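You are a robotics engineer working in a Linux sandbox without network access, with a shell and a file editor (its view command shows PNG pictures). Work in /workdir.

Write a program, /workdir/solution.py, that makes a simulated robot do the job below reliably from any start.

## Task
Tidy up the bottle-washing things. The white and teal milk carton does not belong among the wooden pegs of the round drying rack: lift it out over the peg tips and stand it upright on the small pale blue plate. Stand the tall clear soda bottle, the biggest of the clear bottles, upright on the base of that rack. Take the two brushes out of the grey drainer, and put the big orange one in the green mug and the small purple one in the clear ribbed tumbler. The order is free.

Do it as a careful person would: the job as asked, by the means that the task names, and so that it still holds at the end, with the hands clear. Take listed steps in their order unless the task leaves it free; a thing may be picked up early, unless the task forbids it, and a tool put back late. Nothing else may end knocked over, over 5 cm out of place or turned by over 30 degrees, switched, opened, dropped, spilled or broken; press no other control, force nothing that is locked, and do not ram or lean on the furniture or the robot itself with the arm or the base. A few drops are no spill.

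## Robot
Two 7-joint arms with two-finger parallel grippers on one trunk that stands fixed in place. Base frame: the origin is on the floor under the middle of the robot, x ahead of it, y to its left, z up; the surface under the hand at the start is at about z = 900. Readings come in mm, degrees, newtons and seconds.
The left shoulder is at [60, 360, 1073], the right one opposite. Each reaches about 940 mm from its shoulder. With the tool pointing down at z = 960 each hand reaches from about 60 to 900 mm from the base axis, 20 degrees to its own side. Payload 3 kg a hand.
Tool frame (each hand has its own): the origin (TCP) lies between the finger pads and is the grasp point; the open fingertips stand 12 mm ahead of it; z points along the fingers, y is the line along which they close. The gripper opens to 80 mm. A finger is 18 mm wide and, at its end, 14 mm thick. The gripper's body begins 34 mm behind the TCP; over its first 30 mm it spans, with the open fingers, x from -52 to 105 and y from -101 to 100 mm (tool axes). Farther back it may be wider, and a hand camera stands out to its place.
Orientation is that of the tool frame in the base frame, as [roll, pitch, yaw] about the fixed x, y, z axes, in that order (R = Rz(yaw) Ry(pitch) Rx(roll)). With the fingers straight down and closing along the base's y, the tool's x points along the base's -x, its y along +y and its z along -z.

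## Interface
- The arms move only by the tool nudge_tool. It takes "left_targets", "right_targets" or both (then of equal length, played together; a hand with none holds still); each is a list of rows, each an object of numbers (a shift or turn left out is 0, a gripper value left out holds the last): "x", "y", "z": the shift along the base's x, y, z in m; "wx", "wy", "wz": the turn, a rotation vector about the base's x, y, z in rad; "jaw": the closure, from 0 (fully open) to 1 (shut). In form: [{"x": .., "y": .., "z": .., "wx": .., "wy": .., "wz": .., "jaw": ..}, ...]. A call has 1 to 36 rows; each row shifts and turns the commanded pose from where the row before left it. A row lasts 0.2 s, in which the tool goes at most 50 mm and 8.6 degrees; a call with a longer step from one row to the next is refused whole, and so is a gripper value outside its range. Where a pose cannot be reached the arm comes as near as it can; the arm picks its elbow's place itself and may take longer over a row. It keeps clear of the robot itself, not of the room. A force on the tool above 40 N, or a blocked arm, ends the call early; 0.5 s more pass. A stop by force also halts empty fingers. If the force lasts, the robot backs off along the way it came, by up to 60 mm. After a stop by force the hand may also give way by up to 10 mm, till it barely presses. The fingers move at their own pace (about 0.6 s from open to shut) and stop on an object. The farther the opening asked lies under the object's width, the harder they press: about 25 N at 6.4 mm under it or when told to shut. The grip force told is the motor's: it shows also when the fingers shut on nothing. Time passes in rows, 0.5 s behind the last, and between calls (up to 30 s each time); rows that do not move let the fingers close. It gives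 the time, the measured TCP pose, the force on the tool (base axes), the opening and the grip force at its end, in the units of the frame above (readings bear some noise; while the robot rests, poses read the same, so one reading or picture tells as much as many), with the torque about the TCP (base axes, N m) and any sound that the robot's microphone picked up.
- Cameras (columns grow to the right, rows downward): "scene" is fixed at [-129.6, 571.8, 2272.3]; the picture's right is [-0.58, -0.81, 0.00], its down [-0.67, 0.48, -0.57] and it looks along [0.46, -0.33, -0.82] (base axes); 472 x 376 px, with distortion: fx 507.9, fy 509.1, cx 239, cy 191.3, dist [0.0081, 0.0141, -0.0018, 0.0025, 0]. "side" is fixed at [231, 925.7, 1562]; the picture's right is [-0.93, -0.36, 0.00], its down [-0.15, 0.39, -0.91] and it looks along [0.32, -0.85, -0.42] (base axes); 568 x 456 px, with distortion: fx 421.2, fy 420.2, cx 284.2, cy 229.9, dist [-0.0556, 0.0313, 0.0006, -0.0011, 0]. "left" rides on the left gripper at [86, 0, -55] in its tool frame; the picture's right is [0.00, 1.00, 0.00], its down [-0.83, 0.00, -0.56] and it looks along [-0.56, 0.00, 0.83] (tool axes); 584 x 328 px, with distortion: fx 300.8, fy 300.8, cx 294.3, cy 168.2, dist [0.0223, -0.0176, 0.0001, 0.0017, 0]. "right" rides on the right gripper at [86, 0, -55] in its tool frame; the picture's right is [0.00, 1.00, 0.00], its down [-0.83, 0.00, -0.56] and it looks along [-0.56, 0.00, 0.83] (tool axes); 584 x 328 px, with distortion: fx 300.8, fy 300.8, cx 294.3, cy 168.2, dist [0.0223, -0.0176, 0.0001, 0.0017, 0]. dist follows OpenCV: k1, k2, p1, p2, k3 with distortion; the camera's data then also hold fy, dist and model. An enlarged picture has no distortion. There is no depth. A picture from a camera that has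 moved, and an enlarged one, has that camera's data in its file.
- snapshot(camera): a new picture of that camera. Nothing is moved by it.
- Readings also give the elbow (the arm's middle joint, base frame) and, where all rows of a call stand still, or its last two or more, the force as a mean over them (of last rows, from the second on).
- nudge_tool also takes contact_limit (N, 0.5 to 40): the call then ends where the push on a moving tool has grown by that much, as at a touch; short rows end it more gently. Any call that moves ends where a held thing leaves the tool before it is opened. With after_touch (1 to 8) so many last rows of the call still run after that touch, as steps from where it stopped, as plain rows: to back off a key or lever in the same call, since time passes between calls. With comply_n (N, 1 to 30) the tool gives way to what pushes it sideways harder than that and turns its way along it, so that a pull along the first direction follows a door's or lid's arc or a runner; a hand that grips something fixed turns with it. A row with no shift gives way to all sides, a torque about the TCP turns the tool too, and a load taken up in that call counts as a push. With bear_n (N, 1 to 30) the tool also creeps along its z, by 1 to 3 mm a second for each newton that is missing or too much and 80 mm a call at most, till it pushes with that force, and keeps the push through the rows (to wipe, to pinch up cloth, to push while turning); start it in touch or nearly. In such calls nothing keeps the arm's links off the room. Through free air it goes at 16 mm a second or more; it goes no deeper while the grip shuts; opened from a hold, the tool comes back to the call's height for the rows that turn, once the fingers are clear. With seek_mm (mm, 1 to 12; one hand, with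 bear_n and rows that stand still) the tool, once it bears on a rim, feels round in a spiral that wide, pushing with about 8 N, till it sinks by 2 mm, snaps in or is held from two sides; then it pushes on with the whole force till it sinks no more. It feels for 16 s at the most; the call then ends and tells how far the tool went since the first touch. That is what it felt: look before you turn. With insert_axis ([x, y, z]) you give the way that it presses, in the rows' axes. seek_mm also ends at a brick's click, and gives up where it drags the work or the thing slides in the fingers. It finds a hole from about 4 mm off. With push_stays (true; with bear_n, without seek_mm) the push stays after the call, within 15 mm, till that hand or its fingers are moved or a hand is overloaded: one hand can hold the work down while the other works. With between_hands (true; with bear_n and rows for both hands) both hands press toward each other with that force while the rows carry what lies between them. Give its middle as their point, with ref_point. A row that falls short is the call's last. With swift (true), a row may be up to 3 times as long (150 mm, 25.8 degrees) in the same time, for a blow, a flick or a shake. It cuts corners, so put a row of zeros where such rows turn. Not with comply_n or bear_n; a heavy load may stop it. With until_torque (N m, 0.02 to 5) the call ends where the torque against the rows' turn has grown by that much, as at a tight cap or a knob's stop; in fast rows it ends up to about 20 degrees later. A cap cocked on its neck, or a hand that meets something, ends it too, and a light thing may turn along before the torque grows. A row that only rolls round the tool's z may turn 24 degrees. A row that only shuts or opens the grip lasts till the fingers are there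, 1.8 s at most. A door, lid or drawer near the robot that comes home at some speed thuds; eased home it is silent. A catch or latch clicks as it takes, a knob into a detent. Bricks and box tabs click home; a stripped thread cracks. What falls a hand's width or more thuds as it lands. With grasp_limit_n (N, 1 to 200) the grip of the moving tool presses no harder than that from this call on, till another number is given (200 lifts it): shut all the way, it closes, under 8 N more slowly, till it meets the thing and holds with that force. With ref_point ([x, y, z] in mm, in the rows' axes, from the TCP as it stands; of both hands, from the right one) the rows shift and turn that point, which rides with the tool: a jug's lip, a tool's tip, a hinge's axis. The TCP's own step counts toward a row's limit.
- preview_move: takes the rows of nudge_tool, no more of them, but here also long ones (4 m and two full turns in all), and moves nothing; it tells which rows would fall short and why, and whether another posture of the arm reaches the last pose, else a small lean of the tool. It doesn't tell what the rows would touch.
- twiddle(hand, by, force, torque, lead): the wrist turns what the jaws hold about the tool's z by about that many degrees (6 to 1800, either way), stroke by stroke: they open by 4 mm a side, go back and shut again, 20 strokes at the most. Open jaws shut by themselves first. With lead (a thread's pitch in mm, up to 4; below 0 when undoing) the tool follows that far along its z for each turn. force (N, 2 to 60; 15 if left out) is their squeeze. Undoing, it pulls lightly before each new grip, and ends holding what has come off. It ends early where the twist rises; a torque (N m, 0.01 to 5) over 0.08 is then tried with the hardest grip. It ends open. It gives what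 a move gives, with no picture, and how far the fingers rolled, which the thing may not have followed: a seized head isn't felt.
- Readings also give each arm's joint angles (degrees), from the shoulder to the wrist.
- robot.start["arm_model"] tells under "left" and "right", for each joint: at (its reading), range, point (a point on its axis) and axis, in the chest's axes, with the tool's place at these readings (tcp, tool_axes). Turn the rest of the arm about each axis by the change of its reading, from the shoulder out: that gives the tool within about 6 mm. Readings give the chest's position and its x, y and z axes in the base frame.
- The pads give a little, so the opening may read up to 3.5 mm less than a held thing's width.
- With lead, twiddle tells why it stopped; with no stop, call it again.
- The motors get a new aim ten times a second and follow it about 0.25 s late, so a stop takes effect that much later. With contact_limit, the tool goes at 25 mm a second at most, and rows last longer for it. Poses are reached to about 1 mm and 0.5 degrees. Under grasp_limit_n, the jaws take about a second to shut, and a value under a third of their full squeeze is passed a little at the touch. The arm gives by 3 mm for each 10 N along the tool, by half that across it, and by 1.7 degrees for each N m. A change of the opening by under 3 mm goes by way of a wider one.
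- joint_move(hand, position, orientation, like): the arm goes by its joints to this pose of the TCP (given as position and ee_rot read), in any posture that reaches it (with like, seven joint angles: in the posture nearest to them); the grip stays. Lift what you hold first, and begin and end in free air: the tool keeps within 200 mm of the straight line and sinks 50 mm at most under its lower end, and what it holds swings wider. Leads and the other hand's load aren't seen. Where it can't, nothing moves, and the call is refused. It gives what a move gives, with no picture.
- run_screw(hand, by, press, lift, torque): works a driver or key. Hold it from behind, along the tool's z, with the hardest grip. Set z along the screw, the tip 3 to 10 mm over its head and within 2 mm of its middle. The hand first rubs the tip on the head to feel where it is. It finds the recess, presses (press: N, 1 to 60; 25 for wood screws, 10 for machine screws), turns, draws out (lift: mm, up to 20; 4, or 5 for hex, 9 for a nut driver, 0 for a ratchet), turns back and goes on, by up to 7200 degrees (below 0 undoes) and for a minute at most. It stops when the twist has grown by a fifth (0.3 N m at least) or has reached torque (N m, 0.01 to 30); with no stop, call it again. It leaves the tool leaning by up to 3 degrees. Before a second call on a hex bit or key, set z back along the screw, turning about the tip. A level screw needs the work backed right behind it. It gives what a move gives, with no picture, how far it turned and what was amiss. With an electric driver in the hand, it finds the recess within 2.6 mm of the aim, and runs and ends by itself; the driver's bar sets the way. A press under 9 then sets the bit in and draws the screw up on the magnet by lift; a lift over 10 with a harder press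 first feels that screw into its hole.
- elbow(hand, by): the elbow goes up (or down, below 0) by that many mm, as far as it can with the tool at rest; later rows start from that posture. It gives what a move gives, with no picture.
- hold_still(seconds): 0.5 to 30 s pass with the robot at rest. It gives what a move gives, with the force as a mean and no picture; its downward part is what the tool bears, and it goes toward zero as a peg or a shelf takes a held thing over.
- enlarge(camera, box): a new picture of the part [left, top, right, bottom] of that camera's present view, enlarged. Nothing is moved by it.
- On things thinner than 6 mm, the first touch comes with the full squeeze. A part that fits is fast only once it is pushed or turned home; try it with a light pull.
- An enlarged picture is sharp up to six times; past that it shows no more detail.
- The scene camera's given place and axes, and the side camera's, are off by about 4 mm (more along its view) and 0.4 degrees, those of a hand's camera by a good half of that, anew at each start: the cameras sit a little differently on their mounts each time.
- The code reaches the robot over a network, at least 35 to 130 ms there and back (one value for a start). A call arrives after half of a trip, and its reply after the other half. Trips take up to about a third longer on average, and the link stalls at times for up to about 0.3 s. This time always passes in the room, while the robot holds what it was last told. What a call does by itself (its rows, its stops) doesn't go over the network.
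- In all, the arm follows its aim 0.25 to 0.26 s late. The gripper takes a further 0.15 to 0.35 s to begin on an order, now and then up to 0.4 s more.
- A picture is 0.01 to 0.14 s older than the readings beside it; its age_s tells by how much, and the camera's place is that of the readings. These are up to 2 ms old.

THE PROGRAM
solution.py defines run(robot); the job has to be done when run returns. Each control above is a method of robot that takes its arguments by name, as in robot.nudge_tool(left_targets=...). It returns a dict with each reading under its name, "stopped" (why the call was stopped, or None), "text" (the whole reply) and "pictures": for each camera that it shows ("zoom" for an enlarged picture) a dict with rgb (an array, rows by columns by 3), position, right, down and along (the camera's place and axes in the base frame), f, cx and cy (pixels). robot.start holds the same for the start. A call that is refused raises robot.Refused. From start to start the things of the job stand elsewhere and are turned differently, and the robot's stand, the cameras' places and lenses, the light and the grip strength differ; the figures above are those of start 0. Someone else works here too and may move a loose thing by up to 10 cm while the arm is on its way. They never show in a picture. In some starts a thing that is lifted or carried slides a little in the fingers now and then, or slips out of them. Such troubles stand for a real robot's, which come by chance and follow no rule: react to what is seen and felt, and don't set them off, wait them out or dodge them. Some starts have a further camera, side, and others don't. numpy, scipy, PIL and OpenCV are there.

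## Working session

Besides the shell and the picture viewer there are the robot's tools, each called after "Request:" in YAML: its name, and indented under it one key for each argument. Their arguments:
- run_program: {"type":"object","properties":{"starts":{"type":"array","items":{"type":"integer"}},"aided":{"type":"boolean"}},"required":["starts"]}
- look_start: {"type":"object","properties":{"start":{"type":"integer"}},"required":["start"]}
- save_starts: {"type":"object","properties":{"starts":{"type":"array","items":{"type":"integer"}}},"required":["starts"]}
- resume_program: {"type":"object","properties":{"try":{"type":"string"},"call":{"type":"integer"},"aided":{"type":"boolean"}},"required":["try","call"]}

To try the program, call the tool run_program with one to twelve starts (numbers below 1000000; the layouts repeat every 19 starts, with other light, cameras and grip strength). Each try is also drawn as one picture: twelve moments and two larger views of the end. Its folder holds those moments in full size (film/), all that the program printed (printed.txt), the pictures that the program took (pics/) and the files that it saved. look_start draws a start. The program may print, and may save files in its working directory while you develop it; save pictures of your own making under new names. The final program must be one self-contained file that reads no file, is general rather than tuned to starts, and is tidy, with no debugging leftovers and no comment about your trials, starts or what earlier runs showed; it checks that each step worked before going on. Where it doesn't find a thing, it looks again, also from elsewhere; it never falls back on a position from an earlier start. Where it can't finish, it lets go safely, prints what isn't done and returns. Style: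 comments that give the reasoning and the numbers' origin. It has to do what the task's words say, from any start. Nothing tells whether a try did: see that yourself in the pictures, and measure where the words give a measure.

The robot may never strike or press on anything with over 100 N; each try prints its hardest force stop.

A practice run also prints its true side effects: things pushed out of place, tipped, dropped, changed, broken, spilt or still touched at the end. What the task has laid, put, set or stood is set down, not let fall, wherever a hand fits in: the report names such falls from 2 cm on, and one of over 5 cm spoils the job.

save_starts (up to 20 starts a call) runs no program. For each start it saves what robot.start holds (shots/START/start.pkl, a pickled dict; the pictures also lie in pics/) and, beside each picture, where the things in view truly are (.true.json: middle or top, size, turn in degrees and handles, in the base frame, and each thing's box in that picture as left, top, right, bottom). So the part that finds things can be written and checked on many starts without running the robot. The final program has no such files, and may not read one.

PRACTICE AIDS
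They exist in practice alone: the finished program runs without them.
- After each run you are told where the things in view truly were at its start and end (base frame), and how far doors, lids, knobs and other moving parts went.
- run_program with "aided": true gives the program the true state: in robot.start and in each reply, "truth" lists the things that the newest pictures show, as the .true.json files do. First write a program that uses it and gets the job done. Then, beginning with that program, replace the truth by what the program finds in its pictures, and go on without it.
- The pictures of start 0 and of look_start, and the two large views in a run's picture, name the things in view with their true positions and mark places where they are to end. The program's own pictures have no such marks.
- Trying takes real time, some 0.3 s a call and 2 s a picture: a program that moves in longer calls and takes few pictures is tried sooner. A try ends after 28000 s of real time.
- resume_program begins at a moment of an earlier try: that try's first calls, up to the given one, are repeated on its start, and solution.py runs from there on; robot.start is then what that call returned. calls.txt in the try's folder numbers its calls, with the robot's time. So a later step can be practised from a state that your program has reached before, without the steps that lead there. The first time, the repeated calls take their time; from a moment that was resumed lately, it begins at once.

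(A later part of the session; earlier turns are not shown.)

```bash
cd /workdir && ls && wc -l src/*.py && cat src/p0_head.py src/p1_see.py
```

```text
aided1.py
aidedlib.py
base0.py
dev_drop.py
dev_survey.py
dev_wrap.py
dl.sh
e1.py
e2.py
e3.py
e4.py
e5.py
ed.py
ev.py
ev_conf.py
fk.py
la.sh
last.sh
lg.sh
lib_dev.py
mk.sh
mkd.sh
pics
runs
shots
show.py
solution.py
src
src_v13
src_v16
start0
t1.py
t2.py
t3.py
t4.py
t5.py
t6.py
t_body.py
tr.sh
v
  117 src/p0_head.py
  372 src/p1_see.py
  368 src/p2_things.py
  337 src/p3_move.py
  207 src/p4_job.py
 1401 total
"""Tidy up the bottle-washing things.

The orange brush goes into the green mug, the purple brush into the tumbler, the milk carton from
the drying rack onto the plate, and the soda bottle onto the rack's base.

Every thing is found by matching its measured shape to the pictures of the hand cameras. One hand
works while the other watches from the side. Grasps, set-downs and paths are picked from many
candidates by the room they leave. After each step the result is looked at, and a step that did
not work is begun again from wherever the thing now is.

Lengths are in mm and angles in degrees. A pose is a 4 x 4 matrix in the base frame, and most
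functions take a stack of poses as well as a single one.
"""
import itertools

import cv2
import numpy as np
from scipy.spatial import KDTree
from scipy.spatial.transform import Rotation

COUNTER = 900.0  # height of the work surface, from the robot's description
SINK = COUNTER - 163  # the floor of the basin
CABINET, CABINET_DEPTH = COUNTER + 589, 312.0  # the lower edge of the cabinets on the wall
DRAINER_RIM = 130.0  # above the counter
OVER_RIM = 22.0  # room left under a load where it passes over a rim or the peg tips
FAR = 2000.0
UP = np.array([0.0, 0.0, 1.0])
FLAT = np.array([1.0, 1.0, 0.0])


# ---------------------------------------------------------------------------------- geometry

def unit(v):
    v = np.asarray(v, float)
    return v / np.maximum(np.linalg.norm(v, axis=-1, keepdims=True), 1e-9)


def vectors(x, y, z):
    return np.stack(np.broadcast_arrays(x, y, z), -1)


def direction(heading, dip=0.0):
    """The unit vector with that compass heading (0 is ahead), dipping below the horizontal."""
    heading, dip = np.radians(heading), np.radians(dip)
    return vectors(np.cos(heading) * np.cos(dip), np.sin(heading) * np.cos(dip), -np.sin(dip))


def heading_of(v):
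    return np.degrees(np.arctan2(v[..., 1], v[..., 0]))


def angle_between(a, b):
    return np.degrees(np.arccos(np.clip(np.sum(unit(a) * unit(b), -1), -1, 1)))


def flat_distance(a, b):
    return np.linalg.norm((a - b) * FLAT, axis=-1)


def pose_of(position, rotation=np.eye(3)):
    position = np.asarray(position, float)
    pose = np.zeros(np.broadcast_shapes(position.shape[:-1], rotation.shape[:-2]) + (4, 4))
    pose[..., :3, :3], pose[..., :3, 3], pose[..., 3, 3] = rotation, position, 1
    return pose


def place(pose):
    return pose[..., :3, 3]


def axis(pose, index=2):
    return pose[..., :3, index]


def tilt(pose):
    return angle_between(axis(pose), UP)


def shifted(pose, by):
    return pose_of(place(pose) + by, pose[..., :3, :3])


def turn(about, degrees=1.0):
    """Rotation matrices about unit vectors; with degrees left out, from rotation vectors."""
    vector = np.asarray(about, float) * np.asarray(degrees, float)[..., None]
    matrix = Rotation.from_rotvec(vector.reshape(-1, 3), degrees=True).as_matrix()
    return matrix.reshape(vector.shape[:-1] + (3, 3))


def turn_between(start, end):
    """The rotation vector (base axes, degrees) that leads from one pose to another."""
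    matrix = end[..., :3, :3] @ np.swapaxes(start[..., :3, :3], -1, -2)
    vector = Rotation.from_matrix(matrix.reshape(-1, 3, 3)).as_rotvec(degrees=True)
    return vector.reshape(matrix.shape[:-1])


def frame(z, towards_x):
    """The rotation with that z axis whose x axis lies as near as it can to towards_x."""
    z = unit(z)
    y = unit(np.cross(z, towards_x))
    return np.stack(np.broadcast_arrays(np.cross(y, z), y, z), -1)


def between(start, end, share):
    share = np.asarray(share, float)[..., None]
    return pose_of(place(start) + (place(end) - place(start)) * share,
                   turn(turn_between(start, end) * share) @ start[..., :3, :3])


def transform(pose, points):
    return points @ np.swapaxes(pose[..., :3, :3], -1, -2) + place(pose)[..., None, :]


def combinations(*choices):
    """One flat array for each argument; together they run through all combinations."""
    return np.array(list(itertools.product(*choices)), float).T


# ------------------------------------------------------------------------------------ seeing

# A colour is a sector of the plane (log red/green, log blue/green) after white balance, which
# shade and exposure hardly change: hue, half its range, least and most saturation. The values
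# were read off pictures of the things. The ranges part the orange brush from the bananas (-76),
# and the purple one from the rack and the soap label (130).
COLOURS = {
    "green": (-120, 22, 0.25, 9),
    "orange": (-60, 11, 0.40, 9),
    "purple": (98, 20, 0.12, 9),
    "teal": (178, 20, 0.22, 9),
    "slate": (128, 22, 0.09, 9),
    "pale blue": (168, 30, 0.05, 0.25),
    "wood": (-58, 25, 0.07, 0.40),
}


class View:
    """A picture, freed of distortion, with maps of its edges and colours."""

    def __init__(self, picture, white=None):
        self.rgb = np.ascontiguousarray(picture["rgb"])
        self.height, self.width = self.rgb.shape[:2]
        lens = np.array([[picture["f"], 0, picture["cx"]],
                         [0, picture.get("fy", picture["f"]), picture["cy"]], [0, 0, 1]], float)
        if picture.get("dist") is not None:
            maps = cv2.initUndistortRectifyMap(lens, np.array(picture["dist"], float), None, lens,
                                               (self.width, self.height), cv2.CV_32FC1)
            self.rgb = cv2.remap(self.rgb, *maps, cv2.INTER_CUBIC, borderMode=cv2.BORDER_REPLICATE)
        self.eye, self.focal = np.array(picture["position"], float), picture["f"]
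        self.projection = lens @ np.array([picture["right"], picture["down"], picture["along"]])
        # The 8 grey levels keep the grain of dark parts from being blown up by the logarithm.
        self.log = np.log(cv2.GaussianBlur(self.rgb.astype(np.float32), (0, 0), 0.8) + 8)
        chroma = self.log[..., [0, 2]] - self.log[..., 1:2]
        self.white = self._white(chroma) if white is None else white
        self.chroma = chroma - self.white
        self._maps = {}

    def _white(self, chroma):
        """In a picture of the counter, white is the commonest tint of the brighter half."""
        light = self.log.mean(2)
        bright = chroma[(light >= np.median(light)) & (light <= np.percentile(light, 97))]
        white = np.median(bright, 0)
        for radius in (0.12, 0.08, 0.05, 0.05):
            near = bright[np.linalg.norm(bright - white, axis=1) < radius]
            white = near.mean(0) if len(near) else white
        return white

    def _edges(self):
        """Edge strength (0 to 1) times the cosine and sine of twice the edge's direction.

        Doubling the angle drops which side is the darker one: clear things are lighter than
        their background in one view and darker in the next. Strength is taken relative to the
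        strongest edge nearby, so that a faint outline counts as much as a bold one.
        """
        gx, gy = (cv2.Scharr(self.log, cv2.CV_32F, *order, scale=1 / 32)
                  for order in ((1, 0), (0, 1)))
        xx, yy, xy = (gx * gx).mean(2), (gy * gy).mean(2), (gx * gy).mean(2)
        strength = np.sqrt(xx + yy)
        grain = 0.008  # about twice the gradient that the grain makes on the bare counter
        scale = (strength + 1e-6) * np.hypot(cv2.dilate(strength, np.ones((5, 5))), grain)
        return np.dstack([(yy - xx) / scale, -2 * xy / scale])

    def _gleams(self):
        """The same for thin bright lines, which is how the rim of a clear thing shows."""
        light = self.log.mean(2)
        light = cv2.GaussianBlur(light, (0, 0), 0.6) + 2 * cv2.GaussianBlur(light, (0, 0), 1.8)
        xx, yy, xy = (cv2.Sobel(light, cv2.CV_32F, *order, scale=1 / 4)
                      for order in ((2, 0), (0, 2), (1, 1)))
        oneway = np.hypot(xx - yy, 2 * xy) + 1e-6
        strength = np.clip(-(xx + yy), 0, oneway)
        scale = strength / oneway / np.hypot(cv2.dilate(strength, np.ones((5, 5))), 0.02)
        return np.dstack([(xx - yy) * scale, 2 * xy * scale])

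    def _colour(self, name):
        hue, spread, least, most = COLOURS[name]
        off = np.abs((heading_of(self.chroma) - hue + 180) % 360 - 180)
        saturation = np.linalg.norm(self.chroma, axis=2)
        margin = np.minimum(1 - off / spread,
                            np.minimum(saturation / least - 1, 1 - saturation / most))
        return np.clip(0.5 + 2 * margin, 0, 1)

    def map(self, kind, blur=0.0):
        if (kind, blur) not in self._maps:
            if blur:
                # Blurring flattens a line; the gain brings a clean edge back to about 1.
                gain = 1 if kind in COLOURS else np.hypot(1, blur / (1.4 if kind == "edge" else 0.9))
                found = np.clip(cv2.GaussianBlur(self.map(kind), (0, 0), blur) * gain, -1, 1)
            elif kind in COLOURS:
                found = self._colour(kind)
            else:
                found = self._edges() if kind == "edge" else self._gleams()
            self._maps[kind, blur] = found.astype(np.float32)
        return self._maps[kind, blur]

    def pixels(self, rays):
        """Columns, rows and visibility of points already multiplied by the projection."""
        depth = np.maximum(rays[..., 2], 1)
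        u, v = (rays[..., 0] / depth).astype(np.float32), (rays[..., 1] / depth).astype(np.float32)
        return u, v, (depth > 20) & (u > 1) & (v > 1) & (u < self.width - 2) & (v < self.height - 2)

    def sample(self, image, points):
        """The image's values at a table of points of the room, and which points are in view."""
        u, v, seen = self.pixels((points - self.eye) @ self.projection.T)
        return cv2.remap(image, u, v, cv2.INTER_LINEAR), seen

    def agreement(self, poses, marks, blur):
        """For each pose, the summed agreement with marks, their weight in view and in all."""
        kind, points, tangents, weights = marks
        onto = np.swapaxes(self.projection @ poses[:, :3, :3], 1, 2).astype(np.float32)
        origin = ((place(poses) - self.eye) @ self.projection.T).astype(np.float32)
        u, v, seen = self.pixels(points.astype(np.float32) @ onto + origin[:, None])
        values = cv2.remap(self.map(kind, blur), u, v, cv2.INTER_LINEAR)
        if kind not in COLOURS:
            tangents = tangents.astype(np.float32) @ onto
            du, dv = tangents[..., 0] - u * tangents[..., 2], tangents[..., 1] - v * tangents[..., 2]
            values = ((values[..., 0] * (du * du - dv * dv) + values[..., 1] * 2 * du * dv)
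                      / (du * du + dv * dv + 1e-9))
        weights = np.broadcast_to(weights, seen.shape)
        return (values * weights * seen).sum(1), (weights * seen).sum(1), weights.sum(1)


# A shape's own frame has its origin in the middle of its foot and z along its length. From the
# camera's place in that frame (eye, one row for each pose tried), a shape tells what a picture
# should show: groups of marks (kind, points, tangents, weights), each with its share of the score.

def around(eye, height, radius, angle):
    """Points about the z axis; the angle (radians) counts from the side that faces the eye."""
    angle = (np.arctan2(eye[:, 1:2], eye[:, 0:1]) + angle).astype(np.float32)
    return vectors(radius * np.cos(angle), radius * np.sin(angle), height)


def ring_edges(eye, height, radius, count, arc=360, kind="edge"):
    angle = np.radians(arc) * ((np.arange(count) + 0.5) / count - 0.5)
    return kind, around(eye, height, radius, angle), around(eye, 0, 1, angle + np.pi / 2), 1


def outline(eye, profile, count):
    """Points and tangents of the two sides of a turned profile, and whether they show."""
    heights, radii = np.array(profile, float).T
    height = np.tile(np.linspace(heights[0], heights[-1], 2 * count + 1)[1::2], 2)
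    radius = np.interp(height, heights, radii)
    slope = np.interp(height + 0.5, heights, radii) - np.interp(height - 0.5, heights, radii)
    # The outline lies where the surface's normal is square to the line of sight.
    cosine = (radius + slope * (eye[:, 2:] - height)) / (np.hypot(eye[:, :1], eye[:, 1:2]) + 1e-6)
    angle = np.arccos(np.clip(cosine, -1, 1)) * np.repeat([1, -1], count)
    return around(eye, height, radius, angle), around(eye, 1, slope, angle), np.abs(cosine) < 1


def patch(colour, eye, heights, radii, angles):
    height, radius, angle = combinations(heights, radii, np.radians(angles))
    return colour, around(eye, height, radius, angle), None, 1


def beyond_end(colour, eye, height, radius, outward):
    """Marks just past the outline of a cylinder's end (outward is +1 at its top, -1 at its foot)."""
    far_side = np.where((eye[:, 2:] - height) * outward > 0, np.pi, 0)
    return colour, around(eye, height, radius, far_side + np.linspace(-1.2, 1.2, 5)), None, 1


ALL_ROUND = np.arange(0, 360, 30)

# The sizes below were measured in enlarged pictures of each thing.


def plate_marks(eye):
    return [(0.5, ring_edges(eye, 19, 88, 40)),
            (0.5, patch("pale blue", eye, [15], [62, 80], ALL_ROUND)),
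            (-0.4, patch("pale blue", eye, [19], [97], ALL_ROUND))]


def mug_marks(eye):
    return [(0.35, ring_edges(eye, 118, 45.5, 24)),
            (0.2, ("edge", *outline(eye, [(5, 41), (118, 46)], 6))),
            (0.45, patch("green", eye, [12, 45, 80, 108], [42], [-55, -20, 20, 55])),
            (-0.3, ("green", *outline(eye, [(0, 50), (118, 54)], 4)))]


def tumbler_marks(eye):
    height, angle = combinations([55, 70, 85, 100, 115], np.radians([-40, -20, 0, 20, 40]))
    return [(0.5, ring_edges(eye, 134, 32.3, 32, kind="gleam")),
            (0.1, ring_edges(eye, 1, 27.5, 16)),
            (0.15, ("edge", *outline(eye, [(0, 28.5), (135, 34)], 8))),
            (0.25, ("edge", around(eye, height, 32, angle), UP[None], 1))]  # the ribs


def bottle_marks(eye):
    return [(0.25, ring_edges(eye, 224, 18, 16, kind="gleam")),
            (0.25, ring_edges(eye, 2, 35.5, 20)),
            (0.5, ("edge", *outline(eye, [(0, 36), (139, 37.5), (203, 19.5), (225, 19.5)], 12)))]


# Six pegs, 12 mm thick, on a circle of 61 mm radius; their tips are 200 and 170 mm up in turn.
PEGS = direction(np.arange(0, 360, 60)) * 61 + np.outer([200, 170] * 3, UP)
RACK_BASE = 22


def rack_base_marks(eye):
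    return [(0.35, ring_edges(eye, RACK_BASE, 85, 30)),
            (0.15, ring_edges(eye, 1, 87, 10, arc=140)),
            (0.5, patch("slate", eye, [RACK_BASE], [77], ALL_ROUND)),
            (-0.4, patch("slate", eye, [RACK_BASE / 2], [108], ALL_ROUND))]


def rack_marks(eye):
    peg, share = combinations(range(len(PEGS)), [0.2, 0.45, 0.7, 0.87, 0.93, 0.98])
    tips = PEGS[peg.astype(int)]
    middle = tips * vectors(1, 1, share)
    side = 6 * unit(np.cross(eye[:, None] - middle, UP))
    sides = np.concatenate([middle + side, middle - side], 1)
    return ([(0.5 * weight, marks) for weight, marks in rack_base_marks(eye)]
            + [(0.25, ("edge", sides, UP[None], 1)), (0.25, ("wood", middle, None, 1))])


CARTON_HALF = np.array([46.0, 30.0, 95.0])


def carton_marks(eye):
    """The box's edges, and the teal band (148 to 188 mm up) on all sides but the one at +y."""
    points, tangents, shows = [], [], []
    middle = CARTON_HALF * UP
    for along, (a, b) in enumerate(((1, 2), (0, 2), (0, 1))):
        steps = np.linspace(-0.85, 0.85, 7 if along == 2 else 5)
        for sign_a, sign_b, step in itertools.product((1, -1), (1, -1), steps):
            corner = np.zeros(3)
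            corner[[a, b, along]] = sign_a, sign_b, step
            points.append(middle + corner * (CARTON_HALF - 1.2))  # the edges are rounded
            tangents.append(np.eye(3)[along])
            shows.append((((eye - middle) * corner)[:, [a, b]] > CARTON_HALF[[a, b]]).any(1))

    def band(sides, heights):
        side, step, height = combinations(sides, [-0.8, 0, 0.8], heights)
        normal = direction(side)
        spots = (normal + direction(side + 90) * step[:, None]) * CARTON_HALF + np.outer(height, UP)
        return "teal", spots, None, np.sum(unit(eye[:, None] - spots) * normal, -1) > 0.15

    across = around(eye, 0, 1, np.radians([90, -90] * 3))
    beside = np.sign(across) * CARTON_HALF + 5 * across + np.outer([156, 168, 180] * 2, UP)
    return [(0.6, ("edge", np.array(points), np.array(tangents), np.array(shows).T)),
            (0.4, band([0, 180, 270], [153, 183])), (-0.3, band([0, 180, 270], [110, 140])),
            (-0.3, band([90], [168])), (-0.3, ("teal", beside, None, 1))]


def big_head_marks(eye):
    """The bristles (165 to 245 mm from the foot, 20 mm radius) and the collar below them."""
    return [(0.3, ("orange", *outline(eye, [(165, 15), (245, 15)], 6))),
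            (-0.3, ("orange", *outline(eye, [(165, 22), (245, 22)], 6))),
            (0.1, beyond_end("orange", eye, 242, 16, 1)), (-0.1, beyond_end("orange", eye, 248, 21, 1)),
            (0.1, beyond_end("orange", eye, 169, 16, -1)),
            (0.15, patch("orange", eye, [149, 158], [7], [0, 90, 270])),
            (-0.15, beyond_end("orange", eye, 142, 11, -1)),
            (0.25, ("edge", *outline(eye, [(110, 7.4), (144, 7.4), (145, 9.4), (158, 9.4)], 10)))]


def big_brush_marks(eye):
    return ([(0.7 * weight, marks) for weight, marks in big_head_marks(eye)]
            + [(0.3, ("edge", *outline(eye, [(0, 7.4), (140, 7.4)], 12)))])


def small_head_marks(eye):
    """The last 36 mm of the purple brush, which is all that shows above a rim."""
    return [(0.7, patch("purple", eye, [137, 147, 157, 164, 168], [4.5], [0, 90, 180, 270])),
            (0.3, ("edge", *outline(eye, [(134, 6.5), (170, 6.5)], 8))),
            (-0.35, ("purple", *outline(eye, [(134, 9), (170, 9)], 5))),
            (-0.2, beyond_end("purple", eye, 172.5, 6.5, 1))]


def small_brush_marks(eye):
    profile = np.array([(0, 4.3), (100, 4.3), (101, 2.9), (112, 2.9), (113, 6.5), (170, 6.5)])
    return [(0.4, ("purple", *outline(eye, profile - [0, 1.7], 28))),
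            (0.45, ("edge", *outline(eye, profile, 42))),
            (-0.4, ("purple", *outline(eye, profile + [0, 2], 28))),
            (0.15, patch("purple", eye, [1.5, 4, 166, 168.5], [2], [0, 180])),
            (-0.1, beyond_end("purple", eye, -2.5, 4.3, -1)),
            (-0.1, beyond_end("purple", eye, 172.5, 6.5, 1))]


def score(marks, views, poses, blur):
    """How well the views show a shape at each of the poses: 0 by chance, near 1 at best."""
    if len(poses) > 4000:
        return np.concatenate([score(marks, views, part, blur)
                               for part in np.array_split(poses, len(poses) // 3000 + 1)])
    sums = 0
    for view in views:
        groups = marks(np.einsum("nji,nj->ni", poses[:, :3, :3], view.eye - place(poses)))
        # A near view is blurred more, so that it forgives the same error in mm as a far one.
        nearness = view.focal / np.linalg.norm(view.eye - place(poses[0]) - 150 * axis(poses[0]))
        sums = sums + np.array([view.agreement(poses, group, blur * np.clip(round(nearness), 1, 2))
                                for _, group in groups])
    # A match that lies in one view alone, or at a picture's border, counts for less.
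    least = min(0.6, 2 / len(views)) * sums[:, 2] + 1
    return np.array([share for share, _ in groups]) @ (sums[:, 0] / np.maximum(sums[:, 1], least))


def refine(merit, pose, freedom, pivot):
    """Climb to the best pose nearby, by the cross-entropy method; gives it with its score.

    Each row of freedom is one way in which the pose may be off, and by about how much: a shift
    and a rotation vector, in base axes. Turns are about the point pivot mm up the shape.
    """
    random = np.random.default_rng(0)
    freedom = np.array(freedom, float)
    mean, spread = np.zeros(len(freedom)), np.eye(len(freedom))
    for blur in (2.5,) * 5 + (1.2,) * 4:
        tries = random.multivariate_normal(mean, spread, 60 * len(freedom))
        tries[0] = mean
        change = tries @ freedom
        rotation = turn(change[:, 3:]) @ pose[:3, :3]
        poses = pose_of(place(pose) + change[:, :3] + pivot * (axis(pose) - rotation[:, :, 2]),
                        rotation)
        scores = merit(poses, blur)
        best = np.argsort(-scores)[:len(tries) // 8]
        mean, spread = tries[best].mean(0), 0.85 * np.cov(tries[best].T) + 0.15 * spread
    return poses[best[0]], scores[best[0]]


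def best_match(marks, views, poses, freedom, pivot=0.0, peaks=6, doubt=None):
    """Score many poses, refine the best few that are distinct, and give the winner.

    Doubt, if given, tells for each pose how much of its score to take off as it is unlikely.
    """
    def merit(tried, blur):
        return score(marks, views, tried, blur) - (doubt(tried) if doubt else 0)

    scores = merit(poses, 2.5)
    results = []
    for _ in range(peaks):
        pose = poses[scores.argmax()]
        results.append(refine(merit, pose, freedom, pivot))
        same_turn = np.abs(poses[:, :3, :3] - pose[:3, :3]).max((1, 2)) < 0.4
        scores[(np.linalg.norm(place(poses) - place(pose), axis=1) < 20) & same_turn] = -1
    return max(results, key=lambda result: result[1])


def colour_spots(colour, views, low, high, step):
    """The points of a box in the room that have the colour in two views or more, and for each
    the share of the views that see it in which it does."""
    x, y, z = (np.arange(a, b + 1, step) for a, b in zip(low, high))
    points = vectors(x[:, None, None], y[:, None], z).reshape(len(x), -1, 3)
    votes, voters = 0, 0
    for view in views:
        value, seen = view.sample(view.map(colour), points)
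        votes, voters = votes + (value > 0.5) * seen * 1, voters + seen * 1
    return points[votes >= 2], votes[votes >= 2] / voters[votes >= 2]


def wall_distance(views):
    """The x of the tiled wall: the plane on which the views agree best about the tiles."""
    y, z = np.arange(-400.0, 500, 4), COUNTER + np.arange(40.0, 300, 4)
    best = (-1.0, 0.0)
    for x in np.arange(700.0, 1250, 4):
        samples = [view.sample(view.log[..., 1], vectors(x, y[:, None], z)) for view in views]
        details = [(image - cv2.blur(image, (9, 9))) * cv2.erode(np.uint8(seen), np.ones((9, 9)))
                   for image, seen in samples]
        together = sum(np.sum(a * b) for a, b in itertools.combinations(details, 2))
        apart = sum(np.sum((a * a + b * b) * (a * b != 0)) / 2
                    for a, b in itertools.combinations(details, 2))
        best = max(best, (together / (apart + 10), x))
    return best[1]


def sink_edge(views, wall):
    """The y at which the light counter gives way to the dark steel of the sink."""
    x, y = wall - np.arange(380.0, 540, 8), np.arange(-200.0, 900, 4)
    step, falls = np.repeat([1, -1], [20, 50]) / np.repeat([20, 50], [20, 50]), 0
    for view in views:
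        light, seen = view.sample(view.log[..., 1], vectors(x, y[:, None], COUNTER))
        in_view = np.correlate(seen.all(1), np.ones(len(step))) == len(step)
        falls = np.maximum(falls, np.correlate(np.percentile(light, 75, axis=1), step) * in_view)
    return y[falls.argmax() + 20]
```

```bash
cd /workdir && cat src/p2_things.py
```

```text
# ------------------------------------------------------------------------------------ things

class Solid:
    """A cylinder or box that rises from a pose along its z axis. Weight 1 marks a sure obstacle."""

    def __init__(self, pose, height, radius=0.0, half=(0.0, 0.0), weight=1.0):
        self.pose, self.height, self.radius, self.half = pose, height, radius, half
        self.weight = weight

    @classmethod
    def block(cls, low, high, weight=1.0):
        size = np.subtract(high, low)
        return cls(pose_of(low + size * FLAT / 2), size[2], half=size[:2] / 2, weight=weight)

    def distance(self, points):
        def outside(a, b):
            return np.hypot(np.maximum(a, 0), np.maximum(b, 0)) + np.minimum(np.maximum(a, b), 0)

        local = (points - place(self.pose)) @ self.pose[:3, :3]
        x, y, z = np.moveaxis(np.abs(local - UP * self.height / 2), -1, 0)
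        return outside(outside(x - self.half[0], y - self.half[1]) - self.radius,
                       z - self.height / 2)


def spins(step, end=360):
    return pose_of(np.zeros(3), turn(UP, np.arange(0, end, step)))


def tool_poses(height, slant, aside=0.0):
    """Tool poses in a thing's frame. At slant 0 the tool points at the foot; with more, it comes
    more from the side, with its camera on the side of the foot."""
    return pose_of(vectors(aside, 0, height), turn([0, 1, 0], 180 - np.asarray(slant, float)))


def freedoms(x=0, y=0, z=0, about_x=0, about_y=0, about_z=0):
    rows = np.diag([x, y, z, about_x, about_y, about_z])
    return rows[rows.any(1)]


def grid(low, high, step):
    x, y = np.meshgrid(np.arange(low[0], high[0], step), np.arange(low[1], high[1], step))
    return vectors(x.ravel(), y.ravel(), COUNTER)


class Thing:
    """A round thing that stands on the counter. Its pose is None until it has been seen."""

    def __init__(self, room, name, marks, height, radius, least_score, floor=0.0):
        self.room, self.name, self.marks = room, name, marks
        self.height, self.radius, self.floor = height, radius, floor
        self.least_score = least_score
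        self.pose = None
        self.not_at = []  # places where it seemed to be from afar, but was not

    def middle(self):
        return place(self.pose) + axis(self.pose) * self.height / 2

    def landmarks(self):
        """The points that a picture of the thing should show."""
        return transform(self.pose, np.outer([0.15, 0.5, 1], UP * self.height))

    def solids(self):
        return [Solid(self.pose, self.height, self.radius)]

    def not_tried(self, spots):
        for spot in self.not_at:
            spots = spots[flat_distance(spots, spot) > 50]
        return spots

    def search(self, views, low, high):
        """The best match to the views within a box of the room: its pose and score."""
        spots = self.room.vacant(grid(low, high, 6), self)
        return best_match(self.marks, views, pose_of(spots), freedoms(4, 4))


class Rack(Thing):
    def solids(self):
        feet = transform(self.pose, PEGS * FLAT)
        return ([Solid(self.pose, RACK_BASE, self.radius)]
                + [Solid(pose_of(foot), peg[2], 6) for foot, peg in zip(feet, PEGS)])

    def search(self, views, low, high):
        base, _ = best_match(rack_base_marks, views, pose_of(grid(low, high, 8)), freedoms(5, 5))
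        return best_match(self.marks, views, base @ spins(4, 120), freedoms(3, 3, about_z=3))


class Load(Thing):
    """A thing to be moved onto or into its goal."""

    symmetry = 15  # the thing is the same to the fingers after a turn by this about its axis
    opening = 80.0  # of the fingers on their way to it and from it

    def __init__(self, goal, *arguments):
        super().__init__(goal.room, *arguments)
        self.goal = goal

    def top_marks(self, eye):
        """The marks of the part that is sure to show."""
        return self.marks(eye)

    def end_poses(self):
        """The poses in which it may be let go, and the cost of each."""
        return shifted(spins(10), place(self.goal.pose) + UP * self.goal.floor), np.zeros(36)

    def is_done(self):
        # Neither the plate's well nor the ring of pegs leaves more play than 22 mm.
        return tilt(self.pose) < 10 and flat_distance(place(self.pose), place(self.goal.pose)) < 22

    def lies(self):
        return tilt(self.pose) > 55

    def grips(self):
        """The tool poses, in its own frame, in which it may be held, and the cost of each."""
        raise NotImplementedError

    def in_rack(self):
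        rack = self.room.rack
        return (self.pose is not None and rack.pose is not None
                and flat_distance(place(self.pose), place(rack.pose)) < rack.radius)

    def lift(self):
        """How far it must go straight up to be free."""
        if self.in_rack():
            return COUNTER + self.room.rack.height + OVER_RIM - place(self.pose)[2]
        return 60.0 if self.lies() else 15.0

    def refuge(self):
        """Where to leave it if the step is given up: its pose there, and the height to come from."""
        return self.pose, self.lift()

    def hull(self):
        """Points all round it, in its own frame; 25 mm is how far a held thing's foot may be off."""
        heading, height = combinations(ALL_ROUND, [0, self.height / 3, self.height * 2 / 3])
        return direction(heading) * max(self.radius, 25) + np.outer(height, UP)


class Carton(Load):
    symmetry = 180
    width, opening = 60.0, 74.0  # opened wider, a finger would meet the peg beside the carton

    def grips(self):
        """It weighs 1 kg and swings in a grip that is off its middle. The more the hand slants,
        the higher and the nearer to the edge it must grip for its palm to clear the top."""
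        height, slant, aside, cost = np.array([
            (164, 0, 0, 0), (164, 0, -7, 0.15), (164, 0, 7, 0.15), (172, 15, 0, 0.4), (172, -15, 0, 0.4),
            (170, 15, -7, 0.5), (170, -15, 7, 0.5), (176, 30, -10, 1), (176, -30, 10, 1)]).T
        return tool_poses(height, slant, aside), cost

    def refuge(self):
        """It fits too closely between the pegs to be put back unseen."""
        return pose_of(place(self.goal.pose), self.pose[:3, :3]), self.goal.height + OVER_RIM

    def solids(self):
        return [Solid(self.pose, self.height, half=CARTON_HALF[:2])]

    def search(self, views, low, high):
        spots = grid(low, high, 9)
        teal, share = colour_spots("teal", views, [*low[:2], COUNTER], [*high[:2], COUNTER + 220], 12)
        # Only places that have the band's colour above them are worth trying in every turn.
        spots = spots[np.argsort(-KDTree(teal[share >= 0.6] * FLAT).query_ball_point(
            spots * FLAT, 55, return_length=True), kind="stable")[:600]]
        poses = shifted(spins(10), self.room.supported(spots)[:, None]).reshape(-1, 4, 4)
        return best_match(self.marks, views, poses, freedoms(5, 5, about_z=5))


class Bottle(Load):
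    width = 39.0

    def grips(self):
        """In the rack, only the neck (from 203 mm up) stands above the pegs."""
        slants = np.arange(-90, 61, 15)  # beyond 60, the camera would meet the bottle
        return tool_poses(211, slants), (slants / 60) ** 2

    def solids(self):
        return [Solid(self.pose, 180, self.radius), Solid(self.pose, self.height, 20)]

    def search(self, views, low, high):
        spots = self.room.supported(self.room.vacant(grid(low, high, 6), self))
        standing = best_match(self.marks, views, pose_of(spots), freedoms(4, 4))
        if standing[1] > 1.3 * self.least_score:
            return standing
        ways = frame(direction(np.arange(0, 360, 8)), UP)
        feet = grid(low, high, 9)[:, None] + UP * self.radius - ways[..., 2] * self.height / 2
        lying = best_match(self.marks, views, pose_of(feet, ways).reshape(-1, 4, 4),
                           freedoms(5, 5, about_z=4), self.height / 2, peaks=8)
        return max(standing, lying, key=lambda match: match[1])


class Brush(Load):
    """It stands head up, with its handle down in the drainer, so it is taken by the head."""

    @property
    def opening(self):
        """Where it has fallen, there may be little room beside it."""
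        return self.width + (26 if self.lies() else 45)

    def landmarks(self):
        lowest = self.height / 2 if self.lies() else self.head - 20
        return transform(self.pose, np.outer([lowest, self.head, self.height], UP))

    def solids(self):
        head = shifted(self.pose, axis(self.pose) * self.height * 2 / 3)
        return [Solid(self.pose, self.height, 5), Solid(head, self.height / 3, self.radius)]

    def grips(self):
        """One that lies may also be taken farther down, where its head is hemmed in."""
        heights = self.grip_heights if self.lies() else self.grip_heights[:1]
        height, slant, sign = combinations(heights, range(self.least_slant, 90, 15), [1, -1])
        return tool_poses(height, slant * sign), (heights[0] - height) / 100

    def search(self, views, low, high):
        spots, share = colour_spots(self.colour, views, [*low[:2], SINK], [*high[:2], COUNTER + 260], 7)
        order = np.argsort(np.random.default_rng(0).uniform(0, 0.4, len(share)) - share)
        spots = self.not_tried(spots[order])[:200]
        matches = [(None, 0.0)]
        for marks, rises, doubt in ((self.top_marks, [45, 55, 65, 80], self.doubt_standing),
                                    (self.marks, [0, 20], self.doubt_lying)):
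            ways = frame(direction(*combinations(np.arange(0, 360, 10), -np.array(rises))), UP)
            poses = pose_of(spots[:, None] - ways[..., 2] * self.head, ways).reshape(-1, 4, 4)
            poses = poses[doubt(poses) < 0.25]
            if len(poses):
                matches.append(best_match(marks, views, poses, freedoms(5, 5, 5, 6, 6, 6), self.head,
                                          doubt=doubt))
        return max(matches, key=lambda match: match[1])

    def doubt_standing(self, poses):
        """The floors of the drainer and the cups are 5 to 25 mm above the counter."""
        off_floor = np.abs(place(poses)[:, 2] - COUNTER - 15) - 10
        return np.maximum(off_floor, 0) / 100 + np.maximum(tilt(poses) - 50, 0) / 30

    def doubt_lying(self, poses):
        """No end can be under the ground, and mostly both are on it or on a cloth."""
        ends = transform(poses, np.outer([0, self.height], UP))
        above = ends[..., 2] - self.room.ground_level(ends) - self.width / 2
        return (np.maximum(-above, 0) / 60 + np.clip(above - 10, 0, 30) / 400).sum(1)

    def refuge(self):
        """One that lies is laid where it has most room, across the counter, for a better grip."""
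        if not self.lies():
            return super().refuge()
        wall, sink = self.room.wall, self.room.sink
        spots = grid([wall - 500, sink - 600], [wall - 220, sink - 40], 20) + UP * self.width / 2
        poses = pose_of(spots, frame(direction(-90), UP))
        solids = self.room.solids(without=[self])
        room = np.min([solid.distance(place(poses) + axis(poses) * along + UP * up) + spare
                       for along, up, spare in ((0, 0, 70), (self.head / 2, 0, 70), (self.head, 0, 60),
                                                (self.head, 50, 0))
                       for solid in solids], 0)
        swivel = turn(UP, -90 - heading_of(axis(self.pose)))
        return pose_of(spots[room.argmax()], frame(direction(-90), swivel @ axis(self.pose, 0))), 60.0

    def end_poses(self):
        """It is set down leaning nearly as it will rest, so that it only sinks against the rim."""
        toward = direction(ALL_ROUND)
        feet = place(self.goal.pose) + UP * (self.goal.floor + 2) - toward * self.foot_aside
        leaning = pose_of(feet, frame(direction(ALL_ROUND, self.lean - 90), UP))
        poses = (leaning[:, None] @ spins(15)).reshape(-1, 4, 4)
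        # The head should not hang in the way to the other cup.
        heads, costs = place(poses) + axis(poses) * self.height, np.zeros(len(poses))
        for cup in (self.room.mug, self.room.tumbler):
            if cup is not self.goal and cup.pose is not None:
                costs += 3 * np.exp(-flat_distance(heads, place(cup.pose)) / 60)
        return poses, costs

    def is_done(self):
        """It is in the cup if its handle points down through the cup's mouth. The head alone
        gives that line to about 10 mm."""
        if self.lies():
            return False
        foot, along = place(self.pose), axis(self.pose)
        at_rim = foot + along * (COUNTER + self.goal.height - foot[2]) / along[2]
        return flat_distance(at_rim, place(self.goal.pose)) < self.goal.radius + 10

    def lift(self):
        return max(COUNTER + DRAINER_RIM + OVER_RIM - place(self.pose)[2], 30.0)


class BigBrush(Brush):
    colour, head, top_marks = "orange", 205.0, staticmethod(big_head_marks)
    width = 19.0  # the bristles give way down to their core
    lean, foot_aside = 24.0, 22.0  # leaves 9 mm to the mug's wall below and 15 mm to its rim
    grip_heights = 202, 152, 90, 30
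    least_slant = 55  # with less, the end of the head would meet the palm


class SmallBrush(Brush):
    colour, head, top_marks = "purple", 153.0, staticmethod(small_head_marks)
    width = 8.0
    lean, foot_aside = 12.0, 12.0  # leaves 9 mm to the tumbler's wall, below and at the rim
    grip_heights, least_slant = (157, 143, 80, 25), 25


class Room:
    """What is known of the counter and the things on it."""

    def __init__(self):
        self.wall, self.sink = None, None  # the x of the one, and the y where the other begins
        # Height, radius, the least score that counts as seen, and the height of the inner floor.
        self.rack = Rack(self, "drying rack", rack_marks, 200, 88, 0.25, RACK_BASE)
        self.plate = Thing(self, "plate", plate_marks, 19, 88, 0.3, 5)
        self.mug = Thing(self, "mug", mug_marks, 118, 46, 0.3, 9)
        self.tumbler = Thing(self, "tumbler", tumbler_marks, 135, 34, 0.3, 7)
        self.carton = Carton(self.plate, "milk carton", carton_marks, 190, 55, 0.3)
        self.bottle = Bottle(self.rack, "soda bottle", bottle_marks, 225, 37.5, 0.3)
        self.big_brush = BigBrush(self.mug, "orange brush", big_brush_marks, 245, 20, 0.35)
        self.small_brush = SmallBrush(self.tumbler, "purple brush", small_brush_marks, 170, 6.5, 0.35)
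        # The orange brush leans over the purple one, and the carton takes the bottle's place.
        self.loads = [self.big_brush, self.small_brush, self.carton, self.bottle]
        self.things = [self.rack, self.plate, self.mug, self.carton, self.bottle, self.tumbler,
                       self.big_brush, self.small_brush]

    def vacant(self, spots, thing):
        """The spots that are not inside one of the things that are surer to be found than this."""
        for other in self.things[:self.things.index(thing)]:
            for solid in other.solids() if other.pose is not None else []:
                spots = spots[solid.distance(spots + 60 * UP) > thing.radius / 2]
        return thing.not_tried(spots)

    def supported(self, spots):
        """The spots of the counter, raised where they lie on the rack's base or on the plate."""
        for support in (self.rack, self.plate):
            if support.pose is not None:
                on_it = flat_distance(spots, place(support.pose)) < 60
                spots = spots + np.outer(on_it * support.floor, UP)
        return spots

    def basin(self):
        """The corners of the sink's basin, as measured from the wall and the sink's edge."""
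        return np.array([self.wall - 510, self.sink + 42]), np.array([self.wall - 185, self.sink + 430])

    def ground_level(self, points):
        low, high = self.basin()
        return np.where(((points[..., :2] > low) & (points[..., :2] < high)).all(-1), SINK, COUNTER)

    def ground(self):
        if self.wall is None:
            return [Solid.block([-FAR, -FAR, 0], [FAR, FAR, COUNTER])]
        (front, right), (back, left) = self.basin()
        return [Solid.block([-FAR, -FAR, 0], [FAR, FAR, SINK]),
                Solid.block([-FAR, -FAR, 0], [FAR, right, COUNTER]),
                Solid.block([-FAR, left, 0], [FAR, FAR, COUNTER]),
                Solid.block([-FAR, right, 0], [front, left, COUNTER]),
                Solid.block([back, right, 0], [FAR, left, COUNTER])]

    def fixtures(self):
        wall = self.wall
        if wall is None:
            return []
        # The cabinets get 15 mm more, for the error in the wall's distance. Along the wall stand
        # other things: low ones like the drainer, tall ones like the soap, and at the far end of
        # the basin the tap.
        solids = [Solid.block([wall, -FAR, 0], [FAR, FAR, FAR]),
                  Solid.block([wall - CABINET_DEPTH - 15, -FAR, CABINET - 15], [FAR, FAR, FAR]),
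                  Solid.block([wall - 170, -FAR, 0], [FAR, FAR, COUNTER + DRAINER_RIM], 0.05),
                  Solid.block([wall - 110, -FAR, 0], [FAR, FAR, COUNTER + 280], 0.03),
                  Solid.block([wall - 330, self.sink + 400, 0], [FAR, FAR, COUNTER + 280])]
        if self.rack.pose is not None:
            # Right of the rack, the baby bottles and the steriliser reach farther out.
            solids.append(Solid.block([wall - 355, -FAR, 0],
                                      [FAR, place(self.rack.pose)[1] - 210, COUNTER + 270], 0.1))
        return solids

    def solids(self, without=()):
        """All that is known to stand on the ground or above it."""
        known = [thing for thing in self.things if thing.pose is not None and thing not in without]
        return self.fixtures() + [solid for thing in known for solid in thing.solids()]
```

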